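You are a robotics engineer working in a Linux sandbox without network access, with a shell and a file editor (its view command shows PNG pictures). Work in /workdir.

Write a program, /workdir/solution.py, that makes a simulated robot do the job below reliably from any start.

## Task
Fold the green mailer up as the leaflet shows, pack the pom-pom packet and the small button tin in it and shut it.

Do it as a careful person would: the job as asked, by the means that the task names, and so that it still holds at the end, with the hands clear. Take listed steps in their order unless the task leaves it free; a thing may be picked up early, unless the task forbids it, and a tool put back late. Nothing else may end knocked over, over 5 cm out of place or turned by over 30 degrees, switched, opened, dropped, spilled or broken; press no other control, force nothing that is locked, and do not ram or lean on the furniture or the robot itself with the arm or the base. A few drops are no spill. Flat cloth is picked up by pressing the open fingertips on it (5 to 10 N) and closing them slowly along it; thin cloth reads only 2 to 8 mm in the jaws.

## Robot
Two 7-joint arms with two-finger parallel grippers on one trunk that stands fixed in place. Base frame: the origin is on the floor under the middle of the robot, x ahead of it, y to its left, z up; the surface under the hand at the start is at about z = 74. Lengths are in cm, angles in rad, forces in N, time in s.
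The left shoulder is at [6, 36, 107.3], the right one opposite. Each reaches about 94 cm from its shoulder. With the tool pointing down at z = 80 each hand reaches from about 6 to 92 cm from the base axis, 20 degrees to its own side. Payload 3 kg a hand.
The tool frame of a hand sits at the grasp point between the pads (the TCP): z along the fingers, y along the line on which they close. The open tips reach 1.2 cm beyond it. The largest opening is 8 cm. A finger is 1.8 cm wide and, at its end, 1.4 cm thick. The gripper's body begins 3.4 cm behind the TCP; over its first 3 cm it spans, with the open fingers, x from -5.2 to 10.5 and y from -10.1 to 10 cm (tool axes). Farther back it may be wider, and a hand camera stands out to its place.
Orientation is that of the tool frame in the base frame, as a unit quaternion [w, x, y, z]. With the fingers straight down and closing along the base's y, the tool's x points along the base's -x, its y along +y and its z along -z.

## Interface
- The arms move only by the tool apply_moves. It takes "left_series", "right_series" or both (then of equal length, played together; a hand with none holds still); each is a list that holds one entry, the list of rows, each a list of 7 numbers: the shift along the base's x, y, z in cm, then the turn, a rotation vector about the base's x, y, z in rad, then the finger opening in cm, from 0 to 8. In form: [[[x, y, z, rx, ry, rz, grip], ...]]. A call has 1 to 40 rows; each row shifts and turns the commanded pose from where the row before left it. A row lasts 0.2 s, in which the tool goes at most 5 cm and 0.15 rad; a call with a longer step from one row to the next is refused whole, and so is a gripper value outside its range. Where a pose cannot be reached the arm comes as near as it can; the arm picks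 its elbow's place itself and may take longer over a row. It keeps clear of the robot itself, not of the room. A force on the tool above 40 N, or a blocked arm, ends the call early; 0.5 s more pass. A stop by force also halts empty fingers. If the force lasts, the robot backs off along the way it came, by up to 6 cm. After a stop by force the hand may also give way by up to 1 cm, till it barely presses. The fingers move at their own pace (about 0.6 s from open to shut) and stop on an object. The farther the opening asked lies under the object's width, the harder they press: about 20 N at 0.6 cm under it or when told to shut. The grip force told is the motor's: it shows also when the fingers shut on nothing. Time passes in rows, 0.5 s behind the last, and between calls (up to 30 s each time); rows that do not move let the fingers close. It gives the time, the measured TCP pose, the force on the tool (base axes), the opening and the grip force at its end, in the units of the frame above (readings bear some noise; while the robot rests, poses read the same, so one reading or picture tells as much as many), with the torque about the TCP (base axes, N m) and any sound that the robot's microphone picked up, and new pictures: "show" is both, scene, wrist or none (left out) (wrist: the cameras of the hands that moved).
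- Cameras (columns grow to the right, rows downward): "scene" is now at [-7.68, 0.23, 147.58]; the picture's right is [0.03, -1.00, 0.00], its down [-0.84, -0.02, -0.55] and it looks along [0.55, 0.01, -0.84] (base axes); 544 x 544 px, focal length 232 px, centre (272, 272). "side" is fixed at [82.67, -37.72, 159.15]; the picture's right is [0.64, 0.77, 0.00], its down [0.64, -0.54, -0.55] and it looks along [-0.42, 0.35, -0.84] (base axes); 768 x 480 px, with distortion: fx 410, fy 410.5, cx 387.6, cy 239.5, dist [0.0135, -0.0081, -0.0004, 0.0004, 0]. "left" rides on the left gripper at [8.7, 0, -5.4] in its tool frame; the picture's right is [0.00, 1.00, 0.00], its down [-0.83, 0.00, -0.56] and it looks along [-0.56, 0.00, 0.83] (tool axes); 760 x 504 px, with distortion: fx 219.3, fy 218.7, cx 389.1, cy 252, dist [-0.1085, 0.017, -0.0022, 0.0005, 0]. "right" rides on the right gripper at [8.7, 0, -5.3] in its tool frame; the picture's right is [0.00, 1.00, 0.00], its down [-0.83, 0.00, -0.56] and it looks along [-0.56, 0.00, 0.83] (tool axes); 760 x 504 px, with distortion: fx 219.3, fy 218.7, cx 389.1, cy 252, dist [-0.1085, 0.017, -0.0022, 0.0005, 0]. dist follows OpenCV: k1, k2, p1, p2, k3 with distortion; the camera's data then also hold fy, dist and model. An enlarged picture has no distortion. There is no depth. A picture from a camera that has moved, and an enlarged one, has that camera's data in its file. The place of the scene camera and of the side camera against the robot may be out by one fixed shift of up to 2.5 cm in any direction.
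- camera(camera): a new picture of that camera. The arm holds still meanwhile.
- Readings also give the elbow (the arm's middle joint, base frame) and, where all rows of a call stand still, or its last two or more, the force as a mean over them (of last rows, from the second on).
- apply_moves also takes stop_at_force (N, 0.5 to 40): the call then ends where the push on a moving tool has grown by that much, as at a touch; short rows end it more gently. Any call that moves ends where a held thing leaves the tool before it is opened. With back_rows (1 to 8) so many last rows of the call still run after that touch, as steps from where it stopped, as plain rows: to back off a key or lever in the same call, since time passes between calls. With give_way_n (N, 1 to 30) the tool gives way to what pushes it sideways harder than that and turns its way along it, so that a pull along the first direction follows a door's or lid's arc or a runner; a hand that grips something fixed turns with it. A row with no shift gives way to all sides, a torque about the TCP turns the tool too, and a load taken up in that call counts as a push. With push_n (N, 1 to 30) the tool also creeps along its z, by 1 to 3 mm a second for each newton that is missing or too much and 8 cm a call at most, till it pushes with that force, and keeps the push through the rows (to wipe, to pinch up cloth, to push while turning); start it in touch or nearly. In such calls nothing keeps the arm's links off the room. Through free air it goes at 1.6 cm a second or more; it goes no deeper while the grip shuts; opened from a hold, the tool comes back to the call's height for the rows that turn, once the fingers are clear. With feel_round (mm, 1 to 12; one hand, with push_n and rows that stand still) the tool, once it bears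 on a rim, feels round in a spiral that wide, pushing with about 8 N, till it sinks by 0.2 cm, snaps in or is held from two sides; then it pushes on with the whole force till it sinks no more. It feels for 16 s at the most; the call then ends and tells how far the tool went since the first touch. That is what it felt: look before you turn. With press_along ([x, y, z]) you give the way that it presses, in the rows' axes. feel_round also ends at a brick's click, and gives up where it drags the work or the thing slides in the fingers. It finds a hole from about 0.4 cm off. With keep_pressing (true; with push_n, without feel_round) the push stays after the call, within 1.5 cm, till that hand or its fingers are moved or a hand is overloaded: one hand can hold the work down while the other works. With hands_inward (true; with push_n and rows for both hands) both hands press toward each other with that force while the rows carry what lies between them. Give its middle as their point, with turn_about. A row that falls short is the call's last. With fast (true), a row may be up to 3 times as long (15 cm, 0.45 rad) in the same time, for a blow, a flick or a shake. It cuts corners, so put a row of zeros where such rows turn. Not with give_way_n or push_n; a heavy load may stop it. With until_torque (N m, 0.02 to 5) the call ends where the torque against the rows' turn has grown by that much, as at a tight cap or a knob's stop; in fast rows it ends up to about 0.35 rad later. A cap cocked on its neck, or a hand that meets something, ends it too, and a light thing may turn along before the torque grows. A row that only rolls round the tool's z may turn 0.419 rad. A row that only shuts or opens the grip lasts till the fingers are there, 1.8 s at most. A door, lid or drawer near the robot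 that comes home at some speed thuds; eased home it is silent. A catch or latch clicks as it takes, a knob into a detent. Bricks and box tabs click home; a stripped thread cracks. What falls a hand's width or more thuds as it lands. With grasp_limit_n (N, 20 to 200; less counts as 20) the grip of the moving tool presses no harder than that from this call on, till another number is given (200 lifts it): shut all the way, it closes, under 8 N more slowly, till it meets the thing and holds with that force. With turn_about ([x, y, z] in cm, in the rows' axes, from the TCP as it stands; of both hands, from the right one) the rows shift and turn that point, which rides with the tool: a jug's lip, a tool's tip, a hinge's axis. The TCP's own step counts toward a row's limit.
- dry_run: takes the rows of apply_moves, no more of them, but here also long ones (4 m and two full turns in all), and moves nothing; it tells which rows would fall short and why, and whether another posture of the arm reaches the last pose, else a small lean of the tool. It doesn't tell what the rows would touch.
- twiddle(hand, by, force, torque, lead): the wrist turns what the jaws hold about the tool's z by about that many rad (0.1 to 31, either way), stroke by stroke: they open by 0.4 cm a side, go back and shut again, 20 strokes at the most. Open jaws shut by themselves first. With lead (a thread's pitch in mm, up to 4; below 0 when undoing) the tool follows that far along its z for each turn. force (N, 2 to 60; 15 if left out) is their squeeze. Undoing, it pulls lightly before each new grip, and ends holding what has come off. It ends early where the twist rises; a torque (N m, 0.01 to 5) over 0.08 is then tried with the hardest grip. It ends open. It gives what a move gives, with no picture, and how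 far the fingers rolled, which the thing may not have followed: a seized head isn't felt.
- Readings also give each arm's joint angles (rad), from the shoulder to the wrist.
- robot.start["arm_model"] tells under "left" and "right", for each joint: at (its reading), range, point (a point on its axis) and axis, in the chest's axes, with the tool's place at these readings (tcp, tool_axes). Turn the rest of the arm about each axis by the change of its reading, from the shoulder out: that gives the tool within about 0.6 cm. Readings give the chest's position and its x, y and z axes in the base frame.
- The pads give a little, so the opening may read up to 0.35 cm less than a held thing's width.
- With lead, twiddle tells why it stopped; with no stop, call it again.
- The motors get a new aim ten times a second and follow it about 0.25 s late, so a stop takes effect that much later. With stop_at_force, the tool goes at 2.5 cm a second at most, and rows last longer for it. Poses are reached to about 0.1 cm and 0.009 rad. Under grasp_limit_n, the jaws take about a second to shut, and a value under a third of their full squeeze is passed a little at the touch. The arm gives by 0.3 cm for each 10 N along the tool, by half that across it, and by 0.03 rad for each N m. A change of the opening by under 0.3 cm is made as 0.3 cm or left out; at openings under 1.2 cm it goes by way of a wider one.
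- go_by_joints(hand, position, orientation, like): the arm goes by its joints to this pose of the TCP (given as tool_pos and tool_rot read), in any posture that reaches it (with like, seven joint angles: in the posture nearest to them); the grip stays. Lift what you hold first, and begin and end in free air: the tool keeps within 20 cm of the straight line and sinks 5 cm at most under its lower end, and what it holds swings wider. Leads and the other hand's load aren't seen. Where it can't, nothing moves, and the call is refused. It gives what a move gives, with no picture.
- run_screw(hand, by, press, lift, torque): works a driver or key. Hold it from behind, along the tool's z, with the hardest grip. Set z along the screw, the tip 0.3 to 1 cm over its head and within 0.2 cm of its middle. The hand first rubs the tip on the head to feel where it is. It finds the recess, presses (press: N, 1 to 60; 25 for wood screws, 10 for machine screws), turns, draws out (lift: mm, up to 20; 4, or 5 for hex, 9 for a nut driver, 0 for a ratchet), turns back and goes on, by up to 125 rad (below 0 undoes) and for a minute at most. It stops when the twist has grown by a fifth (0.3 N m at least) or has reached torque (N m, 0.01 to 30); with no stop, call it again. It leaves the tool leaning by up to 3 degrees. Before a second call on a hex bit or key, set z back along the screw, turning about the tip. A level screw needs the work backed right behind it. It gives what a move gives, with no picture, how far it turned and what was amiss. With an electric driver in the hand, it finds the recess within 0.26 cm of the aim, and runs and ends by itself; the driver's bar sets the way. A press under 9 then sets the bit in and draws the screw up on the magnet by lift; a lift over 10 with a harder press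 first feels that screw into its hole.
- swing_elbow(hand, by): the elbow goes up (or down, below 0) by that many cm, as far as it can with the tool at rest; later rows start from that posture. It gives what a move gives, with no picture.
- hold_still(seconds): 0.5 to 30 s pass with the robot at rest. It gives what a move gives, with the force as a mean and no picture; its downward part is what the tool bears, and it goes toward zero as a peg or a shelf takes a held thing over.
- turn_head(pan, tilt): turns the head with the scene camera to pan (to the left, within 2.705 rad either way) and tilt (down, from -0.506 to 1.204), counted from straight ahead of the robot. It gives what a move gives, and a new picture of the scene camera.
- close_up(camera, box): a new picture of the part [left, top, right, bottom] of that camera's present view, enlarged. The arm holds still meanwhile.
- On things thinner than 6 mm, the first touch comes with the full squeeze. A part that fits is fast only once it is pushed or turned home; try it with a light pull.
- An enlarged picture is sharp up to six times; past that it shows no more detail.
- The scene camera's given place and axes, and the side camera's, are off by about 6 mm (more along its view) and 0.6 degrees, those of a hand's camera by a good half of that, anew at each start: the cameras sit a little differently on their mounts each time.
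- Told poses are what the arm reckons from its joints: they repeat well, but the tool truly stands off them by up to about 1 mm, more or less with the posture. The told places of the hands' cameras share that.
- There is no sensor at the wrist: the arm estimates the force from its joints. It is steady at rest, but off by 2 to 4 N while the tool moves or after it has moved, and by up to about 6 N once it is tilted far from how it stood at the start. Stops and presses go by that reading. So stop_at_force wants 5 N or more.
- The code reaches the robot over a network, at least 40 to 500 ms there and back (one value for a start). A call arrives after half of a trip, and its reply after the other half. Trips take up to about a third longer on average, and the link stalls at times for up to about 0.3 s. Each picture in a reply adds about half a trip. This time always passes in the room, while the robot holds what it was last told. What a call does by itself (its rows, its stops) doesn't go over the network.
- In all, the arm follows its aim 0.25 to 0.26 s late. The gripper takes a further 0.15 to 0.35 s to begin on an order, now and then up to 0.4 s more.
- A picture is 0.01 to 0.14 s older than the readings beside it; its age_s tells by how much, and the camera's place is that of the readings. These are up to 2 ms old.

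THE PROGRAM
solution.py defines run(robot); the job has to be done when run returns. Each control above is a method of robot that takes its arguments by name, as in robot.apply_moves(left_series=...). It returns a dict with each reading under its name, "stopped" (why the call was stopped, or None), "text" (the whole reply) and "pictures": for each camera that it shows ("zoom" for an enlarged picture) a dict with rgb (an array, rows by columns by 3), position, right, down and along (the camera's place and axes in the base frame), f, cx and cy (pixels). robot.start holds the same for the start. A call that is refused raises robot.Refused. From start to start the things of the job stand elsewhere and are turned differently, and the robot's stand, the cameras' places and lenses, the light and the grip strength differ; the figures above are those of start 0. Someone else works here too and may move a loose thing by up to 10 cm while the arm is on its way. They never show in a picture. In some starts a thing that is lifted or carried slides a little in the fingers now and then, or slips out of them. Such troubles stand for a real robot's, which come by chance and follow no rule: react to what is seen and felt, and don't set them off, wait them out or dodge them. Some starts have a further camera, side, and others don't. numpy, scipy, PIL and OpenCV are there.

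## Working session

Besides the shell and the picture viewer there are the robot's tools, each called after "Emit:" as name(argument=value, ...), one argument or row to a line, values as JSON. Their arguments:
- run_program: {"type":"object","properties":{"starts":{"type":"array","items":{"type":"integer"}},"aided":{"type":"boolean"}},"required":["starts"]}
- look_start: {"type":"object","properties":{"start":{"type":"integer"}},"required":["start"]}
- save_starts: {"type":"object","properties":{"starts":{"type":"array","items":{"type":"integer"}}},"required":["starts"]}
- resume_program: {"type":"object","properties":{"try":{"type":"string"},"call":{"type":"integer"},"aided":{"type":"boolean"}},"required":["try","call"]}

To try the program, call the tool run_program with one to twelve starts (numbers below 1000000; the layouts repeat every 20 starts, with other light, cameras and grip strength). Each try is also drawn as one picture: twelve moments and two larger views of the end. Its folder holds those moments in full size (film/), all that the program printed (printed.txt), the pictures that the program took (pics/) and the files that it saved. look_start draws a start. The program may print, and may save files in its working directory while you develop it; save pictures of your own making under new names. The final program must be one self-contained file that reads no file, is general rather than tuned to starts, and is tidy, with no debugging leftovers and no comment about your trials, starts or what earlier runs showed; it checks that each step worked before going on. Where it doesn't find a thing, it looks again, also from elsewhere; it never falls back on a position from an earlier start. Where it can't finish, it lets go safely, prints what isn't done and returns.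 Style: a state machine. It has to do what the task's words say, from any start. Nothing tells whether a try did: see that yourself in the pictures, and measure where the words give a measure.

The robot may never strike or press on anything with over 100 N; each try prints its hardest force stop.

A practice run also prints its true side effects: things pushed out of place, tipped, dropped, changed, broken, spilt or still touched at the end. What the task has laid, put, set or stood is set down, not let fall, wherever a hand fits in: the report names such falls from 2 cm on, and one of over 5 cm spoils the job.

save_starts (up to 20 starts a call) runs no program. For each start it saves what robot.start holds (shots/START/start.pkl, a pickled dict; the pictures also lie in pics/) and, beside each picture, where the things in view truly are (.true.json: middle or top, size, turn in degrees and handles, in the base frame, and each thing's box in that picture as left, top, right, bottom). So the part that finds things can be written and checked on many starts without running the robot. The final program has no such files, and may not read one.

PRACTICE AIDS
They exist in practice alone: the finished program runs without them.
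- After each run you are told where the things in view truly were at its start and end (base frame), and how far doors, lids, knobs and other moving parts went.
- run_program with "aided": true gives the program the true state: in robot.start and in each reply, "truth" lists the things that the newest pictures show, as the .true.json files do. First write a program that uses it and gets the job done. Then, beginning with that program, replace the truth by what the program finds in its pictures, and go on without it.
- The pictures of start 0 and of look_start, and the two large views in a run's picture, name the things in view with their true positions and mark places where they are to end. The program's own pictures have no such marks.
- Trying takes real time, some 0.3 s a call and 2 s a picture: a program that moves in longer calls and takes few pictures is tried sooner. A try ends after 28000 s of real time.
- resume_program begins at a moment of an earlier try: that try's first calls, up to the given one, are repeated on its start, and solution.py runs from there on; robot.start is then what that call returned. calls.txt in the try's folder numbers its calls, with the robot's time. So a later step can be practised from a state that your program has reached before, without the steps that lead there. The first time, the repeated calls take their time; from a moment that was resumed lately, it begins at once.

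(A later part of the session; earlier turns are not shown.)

Emit:
run_program(
  starts=[177,178,179,180,181,182,183,184,185,186,187,192],
)

```text
start 177: the program ran to its end; ended at 1047 s after 527 calls; force stops 0; side effects: none; picture: runs/114_start177/film.png
truly, at the start (base frame, cm): green mailer middle [45.9, -4.6, 74.1], turned -89.0 degrees; pom-pom packet middle [43.1, 25.4, 74.9], turned 20.0 degrees; green mailer inside top [46.3, -4.6, 74.3], turned -89.0 degrees; small button tin middle [46.8, -37.0, 74.9], turned -46.0 degrees; green mailer right inner wall middle [46.4, -24.0, 74.1], turned to 0.0 degrees (shut 90.0, open 0.0); green mailer right wall top middle [46.3, -20.6, 74.1], turned to 0.0 degrees (shut 90.0, open 0.0); green mailer right outer wall middle [46.2, -17.1, 74.1], turned to -0.0 degrees (shut 90.0, open 0.0); green mailer right back ear middle [54.9, -15.9, 74.1], turned to 0.0 degrees (shut 90.0, open 0.0); green mailer right lid wing middle [63.6, -14.7, 74.1], turned to 0.0 degrees (shut 90.0, open 0.0); green mailer right front ear middle [37.5, -16.3, 74.1], turned to -0.0 degrees (shut 90.0, open 0.0); green mailer left lid wing middle [63.1, 6.3, 74.1], turned to 0.0 degrees (shut 90.0, open 0.0); green mailer left back ear middle [54.3, 7.1, 74.1], turned to 0.0 degrees (shut 90.0, open 0.0); green mailer back wall middle [54.7, -4.4, 74.1], turned to -0.0 degrees (shut 90.0, open 0.0); green mailer left inner wall middle [45.4, 14.8, 74.1], turned to 0.0 degrees (shut 90.0, open 0.0); green mailer left wall top middle [45.5, 11.4, 74.1], turned to 0.0 degrees (shut 90.0, open 0.0); green mailer left outer wall middle [45.6, 7.9, 74.1], turned to -0.0 degrees (shut 90.0, open 0.0)
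truly, at the end (base frame, cm): green mailer middle [52.6, -0.2, 74.1], turned -91.0 degrees; pom-pom packet middle [52.9, 2.5, 75.2], turned 0.0 degrees; green mailer inside top [53.0, -0.2, 74.3], turned -91.0 degrees; small button tin middle [52.4, -3.2, 75.2], turned -47.0 degrees; green mailer right wall top middle [52.5, -9.2, 80.4], turned to 91.8 degrees (shut 90.0, open 0.0); green mailer left wall top middle [52.7, 8.8, 80.4], turned to 90.8 degrees (shut 90.0, open 0.0); end board middle [50.5, 45.3, 79.1], turned -90.0 degrees; green mailer right front ear middle [49.3, -9.2, 77.2], turned to 89.5 degrees (shut 90.0, open 0.0); green mailer right outer wall middle [52.5, -9.6, 77.3], turned to 89.6 degrees (shut 90.0, open 0.0); green mailer left front ear middle [49.5, 8.8, 77.2], turned to 89.5 degrees (shut 90.0, open 0.0); green mailer left outer wall middle [52.7, 9.1, 77.3], turned to 89.6 degrees (shut 90.0, open 0.0); green mailer right lid wing middle [52.6, -8.3, 77.9], turned to 92.9 degrees (shut 90.0, open 0.0); green mailer right inner wall middle [52.5, -8.8, 77.3], turned to 87.5 degrees (shut 90.0, open 0.0); green mailer left lid wing middle [52.8, 7.9, 77.9], turned to 91.2 degrees (shut 90.0, open 0.0); green mailer left inner wall middle [52.7, 8.4, 77.3], turned to 88.5 degrees (shut 90.0, open 0.0); green mailer right back ear middle [55.6, -9.2, 77.1], turned to 89.5 degrees (shut 90.0, open 0.0)
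truly, parts that move: green mailer right inner wall turns from 90 (shut) to 0 (open) degrees: 0 at the start, 0 to 107.7 on the way, 87.5 at the end; green mailer right wall top turns from 90 (shut) to 0 (open) degrees: 0 at the start, -0.1 to 99 on the way, 91.8 at the end; green mailer right outer wall turns from 90 (shut) to 0 (open) degrees: -0 at the start, -0.2 to 90.4 on the way, 89.6 at the end; green mailer right back ear turns from 90 (shut) to 0 (open) degrees: 0 at the start, -40.1 to 157.6 on the way, 89.5 at the end; green mailer right lid wing turns from 90 (shut) to 0 (open) degrees: 0 at the start, -0.2 to 159.3 on the way, 92.9 at the end; green mailer right front ear turns from 90 (shut) to 0 (open) degrees: -0 at the start, -38 to 137.3 on the way, 89.5 at the end; green mailer left lid wing turns from 90 (shut) to 0 (open) degrees: 0 at the start, -2.5 to 156.8 on the way, 91.2 at the end; green mailer left back ear turns from 90 (shut) to 0 (open) degrees: 0 at the start, -40.1 to 155.8 on the way, 89.5 at the end
The mailer is folded, packed and shut.

start 178: the program ran to its end; ended at 1080 s after 534 calls; force stops 0; side effects: none; picture: runs/114_start178/film.png
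truly, at the start (base frame, cm): green mailer middle [49.8, 8.2, 74.1], turned -87.0 degrees; pom-pom packet middle [60.0, 35.6, 74.9], turned -105.0 degrees; green mailer inside top [50.2, 8.2, 74.3], turned -87.0 degrees; small button tin middle [48.8, -37.9, 74.9], turned 73.0 degrees; green mailer left back ear middle [58.0, 20.1, 74.1], turned to 0.0 degrees (shut 90.0, open 0.0); green mailer left lid wing middle [66.8, 19.5, 74.1], turned to 0.0 degrees (shut 90.0, open 0.0); green mailer right inner wall middle [50.8, -11.2, 74.1], turned to 0.0 degrees (shut 90.0, open 0.0); green mailer left inner wall middle [48.9, 27.6, 74.1], turned to 0.0 degrees (shut 90.0, open 0.0); green mailer left wall top middle [49.1, 24.1, 74.1], turned to 0.0 degrees (shut 90.0, open 0.0); green mailer left outer wall middle [49.2, 20.6, 74.1], turned to -0.0 degrees (shut 90.0, open 0.0); green mailer right wall top middle [50.6, -7.8, 74.1], turned to 0.0 degrees (shut 90.0, open 0.0); green mailer right outer wall middle [50.4, -4.3, 74.1], turned to -0.0 degrees (shut 90.0, open 0.0); green mailer right back ear middle [59.0, -2.9, 74.1], turned to 0.0 degrees (shut 90.0, open 0.0); green mailer lid middle [67.3, 9.0, 74.1], turned to -0.0 degrees (shut 90.0, open 0.0); green mailer back wall middle [58.7, 8.6, 74.1], turned to -0.0 degrees (shut 90.0, open 0.0); end board middle [55.5, 55.3, 79.1], turned -90.0 degrees
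truly, at the end (base frame, cm): green mailer middle [52.5, 0.1, 74.1], turned -89.0 degrees; pom-pom packet middle [52.2, 3.0, 75.2], turned -178.0 degrees; green mailer inside top [52.9, 0.1, 74.3], turned -89.0 degrees; small button tin middle [52.0, -2.9, 75.2], turned 72.0 degrees; green mailer left wall top middle [52.3, 9.1, 80.5], turned to 88.2 degrees (shut 90.0, open 0.0); green mailer right wall top middle [52.7, -8.9, 80.4], turned to 92.1 degrees (shut 90.0, open 0.0); green mailer left outer wall middle [52.3, 9.4, 77.3], turned to 89.6 degrees (shut 90.0, open 0.0); green mailer left front ear middle [49.1, 9.0, 77.2], turned to 89.5 degrees (shut 90.0, open 0.0); green mailer right front ear middle [49.5, -9.0, 77.2], turned to 89.5 degrees (shut 90.0, open 0.0); green mailer right outer wall middle [52.7, -9.3, 77.3], turned to 89.6 degrees (shut 90.0, open 0.0); green mailer left lid wing middle [52.4, 8.3, 77.9], turned to 90.1 degrees (shut 90.0, open 0.0); green mailer left inner wall middle [52.3, 8.7, 77.4], turned to 91.1 degrees (shut 90.0, open 0.0); green mailer right lid wing middle [52.8, -8.1, 77.9], turned to 91.8 degrees (shut 90.0, open 0.0); green mailer right inner wall middle [52.7, -8.6, 77.3], turned to 87.3 degrees (shut 90.0, open 0.0); green mailer left back ear middle [55.4, 9.2, 77.1], turned to 89.5 degrees (shut 90.0, open 0.0); green mailer right back ear middle [55.8, -8.9, 77.1], turned to 89.5 degrees (shut 90.0, open 0.0)
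truly, parts that move: green mailer left back ear turns from 90 (shut) to 0 (open) degrees: 0 at the start, -42.7 to 152 on the way, 89.5 at the end; green mailer left lid wing turns from 90 (shut) to 0 (open) degrees: 0 at the start, -2.6 to 154.3 on the way, 90.1 at the end; green mailer right inner wall turns from 90 (shut) to 0 (open) degrees: 0 at the start, 0 to 108.3 on the way, 87.3 at the end; green mailer left inner wall turns from 90 (shut) to 0 (open) degrees: 0 at the start, 0 to 111.1 on the way, 91.1 at the end; green mailer left wall top turns from 90 (shut) to 0 (open) degrees: 0 at the start, -0.1 to 99.6 on the way, 88.2 at the end; green mailer left outer wall turns from 90 (shut) to 0 (open) degrees: -0 at the start, -1.6 to 90.4 on the way, 89.6 at the end; green mailer right wall top turns from 90 (shut) to 0 (open) degrees: 0 at the start, -0.1 to 98.6 on the way, 92.1 at the end; green mailer right outer wall turns from 90 (shut) to 0 (open) degrees: -0 at the start, -0 to 90.4 on the way, 89.6 at the end
The mailer is folded, packed and shut.

start 179: the program ran to its end; ended at 1150 s after 588 calls; force stops 0; side effects: none; picture: runs/114_start179/film.png
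truly, at the start (base frame, cm): green mailer middle [63.3, 7.1, 74.1], turned 125.0 degrees; pom-pom packet middle [65.0, 31.4, 74.9], turned -134.0 degrees; green mailer inside top [63.0, 6.9, 74.3], turned 125.0 degrees; small button tin middle [57.2, -29.2, 74.9], turned 42.0 degrees; green mailer left lid wing middle [54.9, -11.4, 74.1], turned to 0.0 degrees (shut 90.0, open 0.0); green mailer tuck flap middle [42.1, -7.4, 74.1], turned to -0.0 degrees (shut 90.0, open 0.0); green mailer lid middle [49.0, -2.8, 74.1], turned to -0.0 degrees (shut 90.0, open 0.0); green mailer right inner wall middle [52.3, 23.1, 74.1], turned to 0.0 degrees (shut 90.0, open 0.0); green mailer left back ear middle [62.7, -7.2, 74.1], turned to 0.0 degrees (shut 90.0, open 0.0); end board middle [60.5, 45.3, 79.1], turned -90.0 degrees; green mailer right wall top middle [54.2, 20.3, 74.1], turned to 0.0 degrees (shut 90.0, open 0.0); green mailer right outer wall middle [56.2, 17.4, 74.1], turned to -0.0 degrees (shut 90.0, open 0.0); green mailer back wall middle [56.1, 2.1, 74.1], turned to -0.0 degrees (shut 90.0, open 0.0); green mailer right back ear middle [49.7, 11.7, 74.1], turned to 0.0 degrees (shut 90.0, open 0.0); green mailer right front ear middle [63.9, 21.5, 74.1], turned to -0.0 degrees (shut 90.0, open 0.0); green mailer right lid wing middle [43.0, 5.9, 74.1], turned to 0.0 degrees (shut 90.0, open 0.0)
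truly, at the end (base frame, cm): green mailer middle [52.3, 0.6, 74.1], turned -88.0 degrees; pom-pom packet middle [52.4, 3.5, 75.2], turned -178.0 degrees; green mailer inside top [52.7, 0.6, 74.3], turned -88.0 degrees; small button tin middle [52.7, -2.5, 75.2], turned 46.0 degrees; green mailer left wall top middle [51.9, 9.6, 80.5], turned to 88.4 degrees (shut 90.0, open 0.0); green mailer right wall top middle [52.6, -8.4, 80.5], turned to 88.2 degrees (shut 90.0, open 0.0); green mailer left outer wall middle [51.9, 9.9, 77.3], turned to 89.6 degrees (shut 90.0, open 0.0); green mailer left front ear middle [48.8, 9.5, 77.2], turned to 89.5 degrees (shut 90.0, open 0.0); green mailer left lid wing middle [52.1, 8.7, 77.9], turned to 91.2 degrees (shut 90.0, open 0.0); green mailer left inner wall middle [52.0, 9.2, 77.4], turned to 90.9 degrees (shut 90.0, open 0.0); green mailer right front ear middle [49.4, -8.5, 77.2], turned to 89.5 degrees (shut 90.0, open 0.0); green mailer left back ear middle [55.0, 9.7, 77.1], turned to 89.5 degrees (shut 90.0, open 0.0); green mailer right outer wall middle [52.6, -8.8, 77.3], turned to 89.6 degrees (shut 90.0, open 0.0); green mailer right inner wall middle [52.6, -8.1, 77.4], turned to 91.2 degrees (shut 90.0, open 0.0); green mailer right lid wing middle [52.7, -7.5, 77.9], turned to 92.3 degrees (shut 90.0, open 0.0); green mailer right back ear middle [55.7, -8.3, 77.1], turned to 89.5 degrees (shut 90.0, open 0.0)
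truly, parts that move: green mailer left lid wing turns from 90 (shut) to 0 (open) degrees: 0 at the start, -3.8 to 156.2 on the way, 91.2 at the end; green mailer tuck flap turns from 90 (shut) to 0 (open) degrees: -0 at the start, -0 to 114.7 on the way, 88.1 at the end; green mailer lid turns from 90 (shut) to 0 (open) degrees: -0 at the start, -39.1 to 91.5 on the way, 91.5 at the end; green mailer right inner wall turns from 90 (shut) to 0 (open) degrees: 0 at the start, 0 to 111.6 on the way, 91.2 at the end; green mailer left back ear turns from 90 (shut) to 0 (open) degrees: 0 at the start, -41.2 to 153.8 on the way, 89.5 at the end; green mailer right wall top turns from 90 (shut) to 0 (open) degrees: 0 at the start, -0.1 to 95.7 on the way, 88.2 at the end; green mailer right outer wall turns from 90 (shut) to 0 (open) degrees: -0 at the start, -0.2 to 90.4 on the way, 89.6 at the end; green mailer back wall turns from 90 (shut) to 0 (open) degrees: -0 at the start, -0 to 151.6 on the way, 90.9 at the end
The mailer is folded, packed and shut.

start 180: the program ran to its end; ended at 1045 s after 538 calls; force stops 0; side effects: none; picture: runs/114_start180/film.png
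truly, at the start (base frame, cm): green mailer middle [44.3, -0.1, 74.1], turned -133.0 degrees; pom-pom packet middle [39.4, 29.7, 74.9], turned -112.0 degrees; green mailer inside top [44.5, -0.4, 74.3], turned -133.0 degrees; small button tin middle [53.0, -28.9, 74.9], turned 17.0 degrees; green mailer left inner wall middle [57.5, 14.0, 74.1], turned to 0.0 degrees (shut 90.0, open 0.0); green mailer tuck flap middle [63.0, -17.7, 74.1], turned to -0.0 degrees (shut 90.0, open 0.0); green mailer right lid wing middle [49.8, -19.8, 74.1], turned to 0.0 degrees (shut 90.0, open 0.0); green mailer left wall top middle [55.2, 11.5, 74.1], turned to 0.0 degrees (shut 90.0, open 0.0); green mailer left outer wall middle [52.8, 9.0, 74.1], turned to -0.0 degrees (shut 90.0, open 0.0); green mailer lid middle [57.0, -12.1, 74.1], turned to -0.0 degrees (shut 90.0, open 0.0); green mailer left front ear middle [45.8, 14.2, 74.1], turned to -0.0 degrees (shut 90.0, open 0.0); green mailer left back ear middle [58.4, 2.3, 74.1], turned to 0.0 degrees (shut 90.0, open 0.0); green mailer right back ear middle [42.7, -14.5, 74.1], turned to 0.0 degrees (shut 90.0, open 0.0); green mailer back wall middle [50.7, -6.2, 74.1], turned to -0.0 degrees (shut 90.0, open 0.0); mailer leaflet middle [86.3, -12.8, 87.3], turned -90.0 degrees; end board middle [50.5, 50.3, 79.1], turned -90.0 degrees
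truly, at the end (base frame, cm): green mailer middle [52.1, 0.3, 74.1], turned -88.0 degrees; pom-pom packet middle [52.5, 3.3, 75.2], turned -180.0 degrees; green mailer inside top [52.5, 0.3, 74.3], turned -88.0 degrees; small button tin middle [52.3, -2.6, 75.2], turned 22.0 degrees; green mailer left wall top middle [51.8, 9.3, 80.5], turned to 89.9 degrees (shut 90.0, open 0.0); green mailer right wall top middle [52.4, -8.7, 80.5], turned to 87.8 degrees (shut 90.0, open 0.0); green mailer left outer wall middle [51.8, 9.7, 77.3], turned to 89.6 degrees (shut 90.0, open 0.0); green mailer left front ear middle [48.6, 9.2, 77.2], turned to 89.5 degrees (shut 90.0, open 0.0); green mailer left lid wing middle [52.0, 8.5, 77.9], turned to 91.3 degrees (shut 90.0, open 0.0); green mailer right front ear middle [49.2, -8.8, 77.2], turned to 89.5 degrees (shut 90.0, open 0.0); green mailer left inner wall middle [51.8, 8.9, 77.4], turned to 89.5 degrees (shut 90.0, open 0.0); green mailer right outer wall middle [52.4, -9.0, 77.3], turned to 89.6 degrees (shut 90.0, open 0.0); green mailer left back ear middle [54.9, 9.4, 77.1], turned to 89.5 degrees (shut 90.0, open 0.0); green mailer right lid wing middle [52.5, -7.8, 77.9], turned to 92.0 degrees (shut 90.0, open 0.0); green mailer right inner wall middle [52.4, -8.3, 77.4], turned to 91.5 degrees (shut 90.0, open 0.0); end board middle [50.5, 50.3, 79.1], turned -90.0 degrees
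truly, parts that move: green mailer left inner wall turns from 90 (shut) to 0 (open) degrees: 0 at the start, 0 to 105.9 on the way, 89.5 at the end; green mailer tuck flap turns from 90 (shut) to 0 (open) degrees: -0 at the start, -0 to 114.6 on the way, 88.1 at the end; green mailer right lid wing turns from 90 (shut) to 0 (open) degrees: 0 at the start, -0.1 to 158 on the way, 92 at the end; green mailer left wall top turns from 90 (shut) to 0 (open) degrees: 0 at the start, -0.2 to 99.6 on the way, 89.9 at the end; green mailer left outer wall turns from 90 (shut) to 0 (open) degrees: -0 at the start, -1.2 to 90.4 on the way, 89.6 at the end; green mailer lid turns from 90 (shut) to 0 (open) degrees: -0 at the start, -39.4 to 91.5 on the way, 91.5 at the end; green mailer left front ear turns from 90 (shut) to 0 (open) degrees: -0 at the start, -44.4 to 141.5 on the way, 89.5 at the end; green mailer left back ear turns from 90 (shut) to 0 (open) degrees: 0 at the start, -44.2 to 155.4 on the way, 89.5 at the end
Trying to make room for the blank: the button tin isn't under the hand
The mailer is folded, packed and shut.

start 181: the program ran to its end; ended at 1074 s after 551 calls; force stops 0; side effects: none; picture: runs/114_start181/film.png
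truly, at the start (base frame, cm): green mailer middle [39.3, 3.2, 74.1], turned -61.0 degrees; pom-pom packet middle [45.2, 46.1, 74.9], turned -170.0 degrees; green mailer inside top [39.7, 3.4, 74.3], turned -61.0 degrees; small button tin middle [37.2, -24.9, 74.9], turned 80.0 degrees; mailer leaflet middle [80.6, 6.8, 87.3], turned -91.0 degrees; green mailer right lid wing middle [59.7, 2.6, 74.1], turned to 0.0 degrees (shut 90.0, open 0.0); green mailer right back ear middle [52.5, -2.6, 74.1], turned to 0.0 degrees (shut 90.0, open 0.0); green mailer right inner wall middle [48.8, -13.7, 74.1], turned to 0.0 degrees (shut 90.0, open 0.0); green mailer right wall top middle [47.2, -10.7, 74.1], turned to 0.0 degrees (shut 90.0, open 0.0); green mailer right outer wall middle [45.5, -7.7, 74.1], turned to -0.0 degrees (shut 90.0, open 0.0); green mailer left lid wing middle [49.5, 20.9, 74.1], turned to 0.0 degrees (shut 90.0, open 0.0); green mailer lid middle [54.6, 11.7, 74.1], turned to -0.0 degrees (shut 90.0, open 0.0); green mailer back wall middle [47.0, 7.5, 74.1], turned to -0.0 degrees (shut 90.0, open 0.0); green mailer left back ear middle [41.3, 17.5, 74.1], turned to 0.0 degrees (shut 90.0, open 0.0); green mailer tuck flap middle [61.8, 15.8, 74.1], turned to -0.0 degrees (shut 90.0, open 0.0); green mailer right front ear middle [37.4, -11.0, 74.1], turned to -0.0 degrees (shut 90.0, open 0.0)
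truly, at the end (base frame, cm): green mailer middle [52.3, 0.2, 74.1], turned -87.0 degrees; pom-pom packet middle [52.2, 2.9, 75.2], turned -177.0 degrees; green mailer inside top [52.7, 0.2, 74.3], turned -87.0 degrees; small button tin middle [52.3, -2.7, 75.2], turned 82.0 degrees; green mailer left wall top middle [51.8, 9.2, 80.4], turned to 91.3 degrees (shut 90.0, open 0.0); green mailer right wall top middle [52.7, -8.8, 80.5], turned to 89.5 degrees (shut 90.0, open 0.0); green mailer left outer wall middle [51.8, 9.5, 77.3], turned to 89.6 degrees (shut 90.0, open 0.0); green mailer left front ear middle [48.7, 9.0, 77.2], turned to 89.5 degrees (shut 90.0, open 0.0); green mailer right front ear middle [49.5, -9.0, 77.2], turned to 89.5 degrees (shut 90.0, open 0.0); green mailer right outer wall middle [52.7, -9.2, 77.3], turned to 89.6 degrees (shut 90.0, open 0.0); green mailer left lid wing middle [52.0, 8.3, 77.9], turned to 91.4 degrees (shut 90.0, open 0.0); green mailer left inner wall middle [51.9, 8.8, 77.3], turned to 88.0 degrees (shut 90.0, open 0.0); green mailer right inner wall middle [52.7, -8.5, 77.4], turned to 89.9 degrees (shut 90.0, open 0.0); green mailer right lid wing middle [52.8, -7.9, 77.9], turned to 93.6 degrees (shut 90.0, open 0.0); green mailer left back ear middle [54.9, 9.3, 77.1], turned to 89.5 degrees (shut 90.0, open 0.0); green mailer right back ear middle [55.8, -8.7, 77.1], turned to 89.5 degrees (shut 90.0, open 0.0)
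truly, parts that move: green mailer right lid wing turns from 90 (shut) to 0 (open) degrees: 0 at the start, 0 to 160.4 on the way, 93.6 at the end; green mailer right back ear turns from 90 (shut) to 0 (open) degrees: 0 at the start, -42.7 to 156.7 on the way, 89.5 at the end; green mailer right inner wall turns from 90 (shut) to 0 (open) degrees: 0 at the start, 0 to 108.4 on the way, 89.9 at the end; green mailer right wall top turns from 90 (shut) to 0 (open) degrees: 0 at the start, -0.1 to 99.3 on the way, 89.5 at the end; green mailer right outer wall turns from 90 (shut) to 0 (open) degrees: -0 at the start, -0.2 to 90.4 on the way, 89.6 at the end; green mailer left lid wing turns from 90 (shut) to 0 (open) degrees: 0 at the start, -2.2 to 156.7 on the way, 91.4 at the end; green mailer lid turns from 90 (shut) to 0 (open) degrees: -0 at the start, -39.8 to 91.5 on the way, 91.5 at the end; green mailer back wall turns from 90 (shut) to 0 (open) degrees: -0 at the start, -0 to 152 on the way, 90.9 at the end
Trying to pack the button tin: the button tin isn't under the hand
The mailer is folded, packed and shut.

start 182: the program ran to its end; ended at 1010 s after 528 calls; force stops 0; side effects: none; picture: runs/114_start182/film.png
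truly, at the start (base frame, cm): green mailer middle [49.3, 6.8, 74.1], turned -38.0 degrees; pom-pom packet middle [41.4, 33.7, 74.9], turned 85.0 degrees; green mailer inside top [49.5, 7.1, 74.3], turned -38.0 degrees; small button tin middle [42.7, -17.1, 74.9], turned -135.0 degrees; green mailer left back ear middle [45.6, 20.7, 74.1], turned to 0.0 degrees (shut 90.0, open 0.0); green mailer left lid wing middle [51.8, 27.0, 74.1], turned to 0.0 degrees (shut 90.0, open 0.0); green mailer back wall middle [54.7, 13.7, 74.1], turned to -0.0 degrees (shut 90.0, open 0.0); green mailer lid middle [60.1, 20.5, 74.1], turned to -0.0 degrees (shut 90.0, open 0.0); green mailer left outer wall middle [39.5, 14.5, 74.1], turned to -0.0 degrees (shut 90.0, open 0.0); green mailer left wall top middle [36.7, 16.7, 74.1], turned to 0.0 degrees (shut 90.0, open 0.0); green mailer left inner wall middle [34.0, 18.8, 74.1], turned to 0.0 degrees (shut 90.0, open 0.0); green mailer tuck flap middle [65.2, 27.0, 74.1], turned to -0.0 degrees (shut 90.0, open 0.0); green mailer right inner wall middle [64.6, -5.2, 74.1], turned to 0.0 degrees (shut 90.0, open 0.0); green mailer right wall top middle [61.9, -3.1, 74.1], turned to 0.0 degrees (shut 90.0, open 0.0); green mailer left front ear middle [34.9, 7.1, 74.1], turned to -0.0 degrees (shut 90.0, open 0.0); green mailer right front ear middle [53.0, -7.1, 74.1], turned to -0.0 degrees (shut 90.0, open 0.0)
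truly, at the end (base frame, cm): green mailer middle [52.3, 0.0, 74.1], turned -89.0 degrees; pom-pom packet middle [52.3, 3.0, 75.2], turned 0.0 degrees; green mailer inside top [52.7, 0.0, 74.3], turned -89.0 degrees; small button tin middle [52.5, -3.0, 75.2], turned -135.0 degrees; green mailer left wall top middle [52.1, 9.1, 80.4], turned to 91.5 degrees (shut 90.0, open 0.0); green mailer right wall top middle [52.4, -9.0, 80.4], turned to 91.6 degrees (shut 90.0, open 0.0); green mailer left outer wall middle [52.1, 9.4, 77.3], turned to 89.6 degrees (shut 90.0, open 0.0); green mailer left front ear middle [49.0, 9.0, 77.2], turned to 89.5 degrees (shut 90.0, open 0.0); green mailer right front ear middle [49.2, -9.0, 77.2], turned to 89.5 degrees (shut 90.0, open 0.0); green mailer right outer wall middle [52.4, -9.3, 77.3], turned to 89.6 degrees (shut 90.0, open 0.0); green mailer left lid wing middle [52.3, 8.2, 77.9], turned to 91.5 degrees (shut 90.0, open 0.0); green mailer left inner wall middle [52.1, 8.7, 77.3], turned to 87.8 degrees (shut 90.0, open 0.0); green mailer right lid wing middle [52.5, -8.0, 77.9], turned to 93.0 degrees (shut 90.0, open 0.0); green mailer right inner wall middle [52.4, -8.6, 77.3], turned to 87.8 degrees (shut 90.0, open 0.0); green mailer left back ear middle [55.2, 9.1, 77.1], turned to 89.5 degrees (shut 90.0, open 0.0); green mailer right back ear middle [55.5, -8.9, 77.1], turned to 89.5 degrees (shut 90.0, open 0.0)
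truly, parts that move: green mailer left back ear turns from 90 (shut) to 0 (open) degrees: 0 at the start, -39.9 to 152.9 on the way, 89.5 at the end; green mailer left lid wing turns from 90 (shut) to 0 (open) degrees: 0 at the start, -2.9 to 157 on the way, 91.5 at the end; green mailer back wall turns from 90 (shut) to 0 (open) degrees: -0 at the start, -0 to 151.3 on the way, 90.9 at the end; green mailer lid turns from 90 (shut) to 0 (open) degrees: -0 at the start, -39.4 to 91.5 on the way, 91.5 at the end; green mailer left outer wall turns from 90 (shut) to 0 (open) degrees: -0 at the start, -1 to 90.4 on the way, 89.6 at the end; green mailer left wall top turns from 90 (shut) to 0 (open) degrees: 0 at the start, -0.2 to 99.6 on the way, 91.5 at the end; green mailer left inner wall turns from 90 (shut) to 0 (open) degrees: 0 at the start, 0 to 103.7 on the way, 87.8 at the end; green mailer tuck flap turns from 90 (shut) to 0 (open) degrees: -0 at the start, -0 to 113.6 on the way, 88.1 at the end
The mailer is folded, packed and shut.

start 183: the program ran to its end; ended at 1138 s after 551 calls; force stops 0; side effects: none; picture: runs/114_start183/film.png
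truly, at the start (base frame, cm): green mailer middle [49.6, 15.6, 74.1], turned -44.0 degrees; pom-pom packet middle [50.7, 44.8, 74.9], turned 9.0 degrees; green mailer inside top [49.8, 15.9, 74.3], turned -44.0 degrees; small button tin middle [55.6, -27.8, 74.9], turned 137.0 degrees; green mailer left back ear middle [47.3, 29.8, 74.1], turned to 0.0 degrees (shut 90.0, open 0.0); green mailer left outer wall middle [40.6, 24.3, 74.1], turned to -0.0 degrees (shut 90.0, open 0.0); green mailer left wall top middle [38.0, 26.7, 74.1], turned to 0.0 degrees (shut 90.0, open 0.0); green mailer left lid wing middle [54.1, 35.5, 74.1], turned to 0.0 degrees (shut 90.0, open 0.0); green mailer left inner wall middle [35.6, 29.1, 74.1], turned to 0.0 degrees (shut 90.0, open 0.0); green mailer back wall middle [55.7, 22.0, 74.1], turned to -0.0 degrees (shut 90.0, open 0.0); green mailer lid middle [61.7, 28.2, 74.1], turned to -0.0 degrees (shut 90.0, open 0.0); green mailer left front ear middle [35.3, 17.4, 74.1], turned to -0.0 degrees (shut 90.0, open 0.0); green mailer front wall middle [43.5, 9.3, 74.1], turned to 0.0 degrees (shut 90.0, open 0.0); green mailer right front ear middle [51.8, 1.4, 74.1], turned to -0.0 degrees (shut 90.0, open 0.0); green mailer tuck flap middle [67.4, 34.1, 74.1], turned to -0.0 degrees (shut 90.0, open 0.0); green mailer right back ear middle [63.8, 13.9, 74.1], turned to 0.0 degrees (shut 90.0, open 0.0)
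truly, at the end (base frame, cm): green mailer middle [52.5, 0.0, 74.1], turned -90.0 degrees; pom-pom packet middle [52.5, 3.0, 75.2], turned -1.0 degrees; green mailer inside top [52.9, 0.0, 74.3], turned -90.0 degrees; small button tin middle [52.9, -2.9, 75.2], turned 136.0 degrees; green mailer left wall top middle [52.5, 9.0, 80.5], turned to 87.0 degrees (shut 90.0, open 0.0); green mailer right wall top middle [52.4, -9.0, 80.5], turned to 89.9 degrees (shut 90.0, open 0.0); green mailer left front ear middle [49.3, 9.0, 77.2], turned to 89.5 degrees (shut 90.0, open 0.0); green mailer right outer wall middle [52.4, -9.3, 77.3], turned to 89.6 degrees (shut 90.0, open 0.0); green mailer left outer wall middle [52.5, 9.4, 77.3], turned to 89.6 degrees (shut 90.0, open 0.0); green mailer left inner wall middle [52.5, 8.6, 77.4], turned to 92.3 degrees (shut 90.0, open 0.0); green mailer left lid wing middle [52.6, 8.1, 77.9], turned to 92.3 degrees (shut 90.0, open 0.0); green mailer right inner wall middle [52.4, -8.6, 77.4], turned to 89.4 degrees (shut 90.0, open 0.0); green mailer right lid wing middle [52.5, -8.1, 77.9], turned to 93.5 degrees (shut 90.0, open 0.0); green mailer left back ear middle [55.6, 9.0, 77.1], turned to 89.5 degrees (shut 90.0, open 0.0); green mailer lid middle [52.5, 0.0, 80.2], turned to 91.5 degrees (shut 90.0, open 0.0); green mailer front wall middle [46.8, 0.0, 77.3], turned to 89.3 degrees (shut 90.0, open 0.0)
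truly, parts that move: green mailer left back ear turns from 90 (shut) to 0 (open) degrees: 0 at the start, -48.1 to 157.2 on the way, 89.5 at the end; green mailer left outer wall turns from 90 (shut) to 0 (open) degrees: -0 at the start, -1 to 90.4 on the way, 89.6 at the end; green mailer left wall top turns from 90 (shut) to 0 (open) degrees: 0 at the start, -0.2 to 99.5 on the way, 87 at the end; green mailer left lid wing turns from 90 (shut) to 0 (open) degrees: 0 at the start, -1.9 to 157.8 on the way, 92.3 at the end; green mailer left inner wall turns from 90 (shut) to 0 (open) degrees: 0 at the start, 0 to 106.8 on the way, 92.3 at the end; green mailer back wall turns from 90 (shut) to 0 (open) degrees: -0 at the start, -0 to 153.4 on the way, 90.9 at the end; green mailer lid turns from 90 (shut) to 0 (open) degrees: -0 at the start, -39.5 to 91.5 on the way, 91.5 at the end; green mailer left front ear turns from 90 (shut) to 0 (open) degrees: -0 at the start, -42.7 to 142.4 on the way, 89.5 at the end
The mailer is folded, packed and shut.

start 184: the program ran to its end; ended at 1270 s after 599 calls; force stops 0; side effects: none; picture: runs/114_start184/film.png
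truly, at the start (base frame, cm): green mailer middle [62.1, 2.3, 74.1], turned 54.0 degrees; pom-pom packet middle [64.1, 29.1, 74.9], turned -32.0 degrees; green mailer inside top [61.8, 2.5, 74.3], turned 54.0 degrees; small button tin middle [64.0, -24.5, 74.9], turned -9.0 degrees; green mailer left front ear middle [62.4, -12.1, 74.1], turned to -0.0 degrees (shut 90.0, open 0.0); green mailer right lid wing middle [54.1, 21.1, 74.1], turned to 0.0 degrees (shut 90.0, open 0.0); green mailer lid middle [48.0, 12.5, 74.1], turned to -0.0 degrees (shut 90.0, open 0.0); green mailer tuck flap middle [41.3, 17.3, 74.1], turned to -0.0 degrees (shut 90.0, open 0.0); green mailer right back ear middle [61.8, 16.7, 74.1], turned to 0.0 degrees (shut 90.0, open 0.0); green mailer back wall middle [55.0, 7.4, 74.1], turned to -0.0 degrees (shut 90.0, open 0.0); green mailer left wall top middle [52.7, -10.7, 74.1], turned to 0.0 degrees (shut 90.0, open 0.0); green mailer left outer wall middle [54.8, -7.9, 74.1], turned to -0.0 degrees (shut 90.0, open 0.0); green mailer left inner wall middle [50.7, -13.5, 74.1], turned to 0.0 degrees (shut 90.0, open 0.0); green mailer front wall middle [69.2, -2.9, 74.1], turned to 0.0 degrees (shut 90.0, open 0.0); green mailer left lid wing middle [41.8, 4.0, 74.1], turned to 0.0 degrees (shut 90.0, open 0.0); green mailer right outer wall middle [69.4, 12.4, 74.1], turned to -0.0 degrees (shut 90.0, open 0.0)
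truly, at the end (base frame, cm): green mailer middle [52.5, -0.7, 74.1], turned -91.0 degrees; pom-pom packet middle [53.0, 2.0, 75.2], turned -2.0 degrees; green mailer inside top [52.9, -0.7, 74.3], turned -91.0 degrees; small button tin middle [51.7, -3.5, 75.2], turned -10.0 degrees; green mailer right wall top middle [52.3, -9.7, 80.5], turned to 86.0 degrees (shut 90.0, open 0.0); green mailer left wall top middle [52.7, 8.3, 80.4], turned to 91.6 degrees (shut 90.0, open 0.0); green mailer right outer wall middle [52.3, -10.1, 77.3], turned to 89.6 degrees (shut 90.0, open 0.0); green mailer right front ear middle [49.1, -9.7, 77.2], turned to 89.5 degrees (shut 90.0, open 0.0); green mailer right inner wall middle [52.3, -9.3, 77.4], turned to 93.4 degrees (shut 90.0, open 0.0); green mailer right lid wing middle [52.4, -8.8, 77.9], turned to 93.1 degrees (shut 90.0, open 0.0); green mailer left front ear middle [49.5, 8.4, 77.2], turned to 89.5 degrees (shut 90.0, open 0.0); green mailer left outer wall middle [52.7, 8.6, 77.3], turned to 89.6 degrees (shut 90.0, open 0.0); green mailer right back ear middle [55.4, -9.8, 77.1], turned to 89.5 degrees (shut 90.0, open 0.0); green mailer left lid wing middle [52.8, 7.5, 77.9], turned to 90.4 degrees (shut 90.0, open 0.0); green mailer left inner wall middle [52.7, 7.9, 77.3], turned to 87.7 degrees (shut 90.0, open 0.0); green mailer left back ear middle [55.8, 8.2, 77.1], turned to 89.5 degrees (shut 90.0, open 0.0)
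truly, parts that move: green mailer left front ear turns from 90 (shut) to 0 (open) degrees: -0 at the start, -34.9 to 141.7 on the way, 89.5 at the end; green mailer right lid wing turns from 90 (shut) to 0 (open) degrees: 0 at the start, 0 to 159.2 on the way, 93.1 at the end; green mailer lid turns from 90 (shut) to 0 (open) degrees: -0 at the start, -39.6 to 91.5 on the way, 91.5 at the end; green mailer tuck flap turns from 90 (shut) to 0 (open) degrees: -0 at the start, -0 to 113.2 on the way, 88.1 at the end; green mailer right back ear turns from 90 (shut) to 0 (open) degrees: 0 at the start, -39.5 to 154 on the way, 89.5 at the end; green mailer back wall turns from 90 (shut) to 0 (open) degrees: -0 at the start, -0 to 151.2 on the way, 90.9 at the end; green mailer left wall top turns from 90 (shut) to 0 (open) degrees: 0 at the start, -0.3 to 99.6 on the way, 91.6 at the end; green mailer left outer wall turns from 90 (shut) to 0 (open) degrees: -0 at the start, -1 to 90.4 on the way, 89.6 at the end
The mailer is folded, packed and shut.

start 185: the program ran to its end; ended at 1010 s after 533 calls; force stops 0; side effects: none; picture: runs/114_start185/film.png
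truly, at the start (base frame, cm): green mailer middle [50.7, 2.2, 74.1], turned -99.0 degrees; pom-pom packet middle [71.7, 39.4, 74.9], turned -65.0 degrees; green mailer inside top [51.0, 2.1, 74.3], turned -99.0 degrees; small button tin middle [50.3, -29.6, 74.9], turned 24.0 degrees; green mailer left inner wall middle [53.8, 21.3, 74.1], turned to 0.0 degrees (shut 90.0, open 0.0); green mailer left wall top middle [53.2, 18.0, 74.1], turned to 0.0 degrees (shut 90.0, open 0.0); green mailer left outer wall middle [52.7, 14.5, 74.1], turned to -0.0 degrees (shut 90.0, open 0.0); green mailer left front ear middle [43.9, 14.9, 74.1], turned to -0.0 degrees (shut 90.0, open 0.0); green mailer left back ear middle [61.1, 12.1, 74.1], turned to 0.0 degrees (shut 90.0, open 0.0); green mailer right inner wall middle [47.5, -17.0, 74.1], turned to 0.0 degrees (shut 90.0, open 0.0); green mailer right wall top middle [48.1, -13.6, 74.1], turned to 0.0 degrees (shut 90.0, open 0.0); green mailer right back ear middle [57.4, -10.6, 74.1], turned to 0.0 degrees (shut 90.0, open 0.0); end board middle [60.5, 55.3, 79.1], turned -90.0 degrees; green mailer right lid wing middle [66.2, -11.0, 74.1], turned to 0.0 degrees (shut 90.0, open 0.0); green mailer right outer wall middle [48.6, -10.2, 74.1], turned to -0.0 degrees (shut 90.0, open 0.0); green mailer left lid wing middle [69.6, 9.8, 74.1], turned to 0.0 degrees (shut 90.0, open 0.0)
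truly, at the end (base frame, cm): green mailer middle [52.5, 0.6, 74.1], turned -89.0 degrees; pom-pom packet middle [52.6, 3.5, 75.2], turned 1.0 degrees; green mailer inside top [52.9, 0.6, 74.3], turned -89.0 degrees; small button tin middle [52.0, -2.3, 75.2], turned 24.0 degrees; green mailer left wall top middle [52.4, 9.6, 80.5], turned to 87.9 degrees (shut 90.0, open 0.0); green mailer right wall top middle [52.6, -8.4, 80.5], turned to 87.8 degrees (shut 90.0, open 0.0); green mailer left outer wall middle [52.4, 10.0, 77.3], turned to 89.6 degrees (shut 90.0, open 0.0); green mailer left front ear middle [49.2, 9.6, 77.2], turned to 89.5 degrees (shut 90.0, open 0.0); green mailer left lid wing middle [52.5, 8.8, 77.9], turned to 90.9 degrees (shut 90.0, open 0.0); green mailer left inner wall middle [52.4, 9.3, 77.4], turned to 91.4 degrees (shut 90.0, open 0.0); green mailer right front ear middle [49.4, -8.4, 77.2], turned to 89.5 degrees (shut 90.0, open 0.0); green mailer right outer wall middle [52.6, -8.7, 77.3], turned to 89.6 degrees (shut 90.0, open 0.0); green mailer left back ear middle [55.5, 9.7, 77.1], turned to 89.5 degrees (shut 90.0, open 0.0); green mailer right inner wall middle [52.6, -8.0, 77.4], turned to 91.6 degrees (shut 90.0, open 0.0); green mailer right lid wing middle [52.7, -7.5, 77.9], turned to 92.2 degrees (shut 90.0, open 0.0); green mailer right back ear middle [55.7, -8.4, 77.1], turned to 89.5 degrees (shut 90.0, open 0.0)
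truly, parts that move: green mailer left inner wall turns from 90 (shut) to 0 (open) degrees: 0 at the start, 0 to 108.3 on the way, 91.4 at the end; green mailer left wall top turns from 90 (shut) to 0 (open) degrees: 0 at the start, -0.2 to 99.5 on the way, 87.9 at the end; green mailer left outer wall turns from 90 (shut) to 0 (open) degrees: -0 at the start, -0.7 to 90.4 on the way, 89.6 at the end; green mailer left front ear turns from 90 (shut) to 0 (open) degrees: -0 at the start, -40.2 to 137.9 on the way, 89.5 at the end; green mailer left back ear turns from 90 (shut) to 0 (open) degrees: 0 at the start, -40.4 to 156.1 on the way, 89.5 at the end; green mailer right inner wall turns from 90 (shut) to 0 (open) degrees: 0 at the start, 0 to 111.5 on the way, 91.6 at the end; green mailer right wall top turns from 90 (shut) to 0 (open) degrees: 0 at the start, -0.2 to 91.6 on the way, 87.8 at the end; green mailer right back ear turns from 90 (shut) to 0 (open) degrees: 0 at the start, -40.4 to 159.5 on the way, 89.5 at the end
The mailer is folded, packed and shut.

start 186: the program ran to its end; ended at 1049 s after 533 calls; force stops 0; side effects: none; picture: runs/114_start186/film.png
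truly, at the start (base frame, cm): green mailer middle [51.9, -11.8, 74.1], turned -9.0 degrees; pom-pom packet middle [61.2, 23.8, 74.9], turned 44.0 degrees; green mailer inside top [51.9, -11.4, 74.3], turned -9.0 degrees; small button tin middle [44.7, -28.2, 74.9], turned -164.0 degrees; green mailer right lid wing middle [64.9, 3.9, 74.1], turned to 0.0 degrees (shut 90.0, open 0.0); green mailer tuck flap middle [55.7, 13.6, 74.1], turned to -0.0 degrees (shut 90.0, open 0.0); green mailer lid middle [54.5, 5.4, 74.1], turned to -0.0 degrees (shut 90.0, open 0.0); green mailer right back ear middle [64.5, -5.0, 74.1], turned to 0.0 degrees (shut 90.0, open 0.0); mailer leaflet middle [90.8, -2.1, 87.3], turned -92.0 degrees; green mailer back wall middle [53.2, -3.1, 74.1], turned to -0.0 degrees (shut 90.0, open 0.0); green mailer left front ear middle [39.2, -18.7, 74.1], turned to -0.0 degrees (shut 90.0, open 0.0); green mailer front wall middle [50.6, -20.5, 74.1], turned to 0.0 degrees (shut 90.0, open 0.0); green mailer left lid wing middle [44.1, 7.0, 74.1], turned to 0.0 degrees (shut 90.0, open 0.0); green mailer right outer wall middle [64.2, -13.7, 74.1], turned to -0.0 degrees (shut 90.0, open 0.0); green mailer right wall top middle [67.7, -14.2, 74.1], turned to 0.0 degrees (shut 90.0, open 0.0); green mailer right inner wall middle [71.1, -14.7, 74.1], turned to 0.0 degrees (shut 90.0, open 0.0)
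truly, at the end (base frame, cm): green mailer middle [52.2, 0.0, 74.1], turned -89.0 degrees; pom-pom packet middle [52.1, 2.9, 75.2], turned 1.0 degrees; green mailer inside top [52.6, 0.0, 74.3], turned -89.0 degrees; small button tin middle [52.5, -2.9, 75.2], turned -164.0 degrees; green mailer left wall top middle [52.0, 9.1, 80.5], turned to 88.9 degrees (shut 90.0, open 0.0); green mailer right wall top middle [52.4, -9.0, 80.4], turned to 92.2 degrees (shut 90.0, open 0.0); green mailer left outer wall middle [52.0, 9.4, 77.3], turned to 89.6 degrees (shut 90.0, open 0.0); green mailer left front ear middle [48.8, 9.0, 77.2], turned to 89.5 degrees (shut 90.0, open 0.0); green mailer right front ear middle [49.3, -9.1, 77.2], turned to 89.5 degrees (shut 90.0, open 0.0); green mailer right outer wall middle [52.4, -9.3, 77.3], turned to 89.6 degrees (shut 90.0, open 0.0); green mailer left lid wing middle [52.1, 8.2, 77.9], turned to 90.7 degrees (shut 90.0, open 0.0); green mailer left inner wall middle [52.0, 8.7, 77.4], turned to 90.4 degrees (shut 90.0, open 0.0); green mailer right lid wing middle [52.5, -8.1, 77.9], turned to 92.0 degrees (shut 90.0, open 0.0); green mailer right inner wall middle [52.4, -8.6, 77.3], turned to 87.1 degrees (shut 90.0, open 0.0); green mailer left back ear middle [55.1, 9.1, 77.1], turned to 89.5 degrees (shut 90.0, open 0.0); green mailer right back ear middle [55.5, -8.9, 77.1], turned to 89.5 degrees (shut 90.0, open 0.0)
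truly, parts that move: green mailer right lid wing turns from 90 (shut) to 0 (open) degrees: 0 at the start, -0.2 to 157.7 on the way, 92 at the end; green mailer tuck flap turns from 90 (shut) to 0 (open) degrees: -0 at the start, -0.1 to 112.6 on the way, 88.1 at the end; green mailer lid turns from 90 (shut) to 0 (open) degrees: -0 at the start, -39.9 to 91.5 on the way, 91.5 at the end; green mailer right back ear turns from 90 (shut) to 0 (open) degrees: 0 at the start, -44.6 to 158.2 on the way, 89.5 at the end; green mailer back wall turns from 90 (shut) to 0 (open) degrees: -0 at the start, -0 to 152.5 on the way, 90.9 at the end; green mailer left front ear turns from 90 (shut) to 0 (open) degrees: -0 at the start, -37.2 to 138.5 on the way, 89.5 at the end; green mailer front wall turns from 90 (shut) to 0 (open) degrees: 0 at the start, 0 to 149.2 on the way, 89.3 at the end; green mailer left lid wing turns from 90 (shut) to 0 (open) degrees: 0 at the start, -3.4 to 155.5 on the way, 90.7 at the end
The mailer is folded, packed and shut.

start 187: the program ran to its end; ended at 1219 s after 642 calls; force stops 0; side effects: none; picture: runs/114_start187/film.png
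truly, at the start (base frame, cm): green mailer middle [49.4, 13.0, 74.1], turned -161.0 degrees; pom-pom packet middle [46.5, 32.6, 74.9], turned 130.0 degrees; green mailer inside top [49.6, 12.6, 74.3], turned -161.0 degrees; small button tin middle [39.8, -18.2, 74.9], turned -161.0 degrees; green mailer tuck flap middle [57.9, -11.3, 74.1], turned to -0.0 degrees (shut 90.0, open 0.0); green mailer lid middle [55.2, -3.5, 74.1], turned to -0.0 degrees (shut 90.0, open 0.0); green mailer left lid wing middle [65.1, -0.1, 74.1], turned to 0.0 degrees (shut 90.0, open 0.0); green mailer right lid wing middle [45.3, -7.0, 74.1], turned to 0.0 degrees (shut 90.0, open 0.0); green mailer back wall middle [52.3, 4.6, 74.1], turned to -0.0 degrees (shut 90.0, open 0.0); green mailer front wall middle [46.5, 21.2, 74.1], turned to 0.0 degrees (shut 90.0, open 0.0); mailer leaflet middle [84.3, 5.6, 87.3], turned -98.0 degrees; green mailer left back ear middle [63.1, 8.6, 74.1], turned to 0.0 degrees (shut 90.0, open 0.0); green mailer left front ear middle [57.4, 24.9, 74.1], turned to -0.0 degrees (shut 90.0, open 0.0); green mailer right back ear middle [41.4, 1.0, 74.1], turned to 0.0 degrees (shut 90.0, open 0.0); green mailer right front ear middle [35.7, 17.3, 74.1], turned to -0.0 degrees (shut 90.0, open 0.0); green mailer left outer wall middle [61.2, 17.1, 74.1], turned to -0.0 degrees (shut 90.0, open 0.0)
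truly, at the end (base frame, cm): green mailer middle [52.2, 0.0, 74.1], turned -90.0 degrees; pom-pom packet middle [52.2, 2.9, 75.2], turned 180.0 degrees; green mailer inside top [52.6, 0.0, 74.3], turned -90.0 degrees; small button tin middle [52.7, -3.0, 75.2], turned -161.0 degrees; green mailer right wall top middle [52.2, -9.1, 80.5], turned to 89.4 degrees (shut 90.0, open 0.0); green mailer left wall top middle [52.2, 9.0, 80.5], turned to 90.2 degrees (shut 90.0, open 0.0); green mailer right outer wall middle [52.2, -9.4, 77.3], turned to 89.6 degrees (shut 90.0, open 0.0); green mailer right front ear middle [49.0, -9.0, 77.2], turned to 89.5 degrees (shut 90.0, open 0.0); green mailer left outer wall middle [52.2, 9.3, 77.3], turned to 89.6 degrees (shut 90.0, open 0.0); green mailer left front ear middle [49.0, 9.0, 77.2], turned to 89.5 degrees (shut 90.0, open 0.0); green mailer left lid wing middle [52.3, 8.2, 77.9], turned to 89.8 degrees (shut 90.0, open 0.0); green mailer right lid wing middle [52.3, -8.1, 77.9], turned to 92.8 degrees (shut 90.0, open 0.0); green mailer right inner wall middle [52.2, -8.7, 77.4], turned to 90.0 degrees (shut 90.0, open 0.0); green mailer left inner wall middle [52.2, 8.6, 77.4], turned to 89.1 degrees (shut 90.0, open 0.0); green mailer right back ear middle [55.2, -9.0, 77.1], turned to 89.5 degrees (shut 90.0, open 0.0); green mailer left back ear middle [55.3, 9.0, 77.1], turned to 89.5 degrees (shut 90.0, open 0.0)
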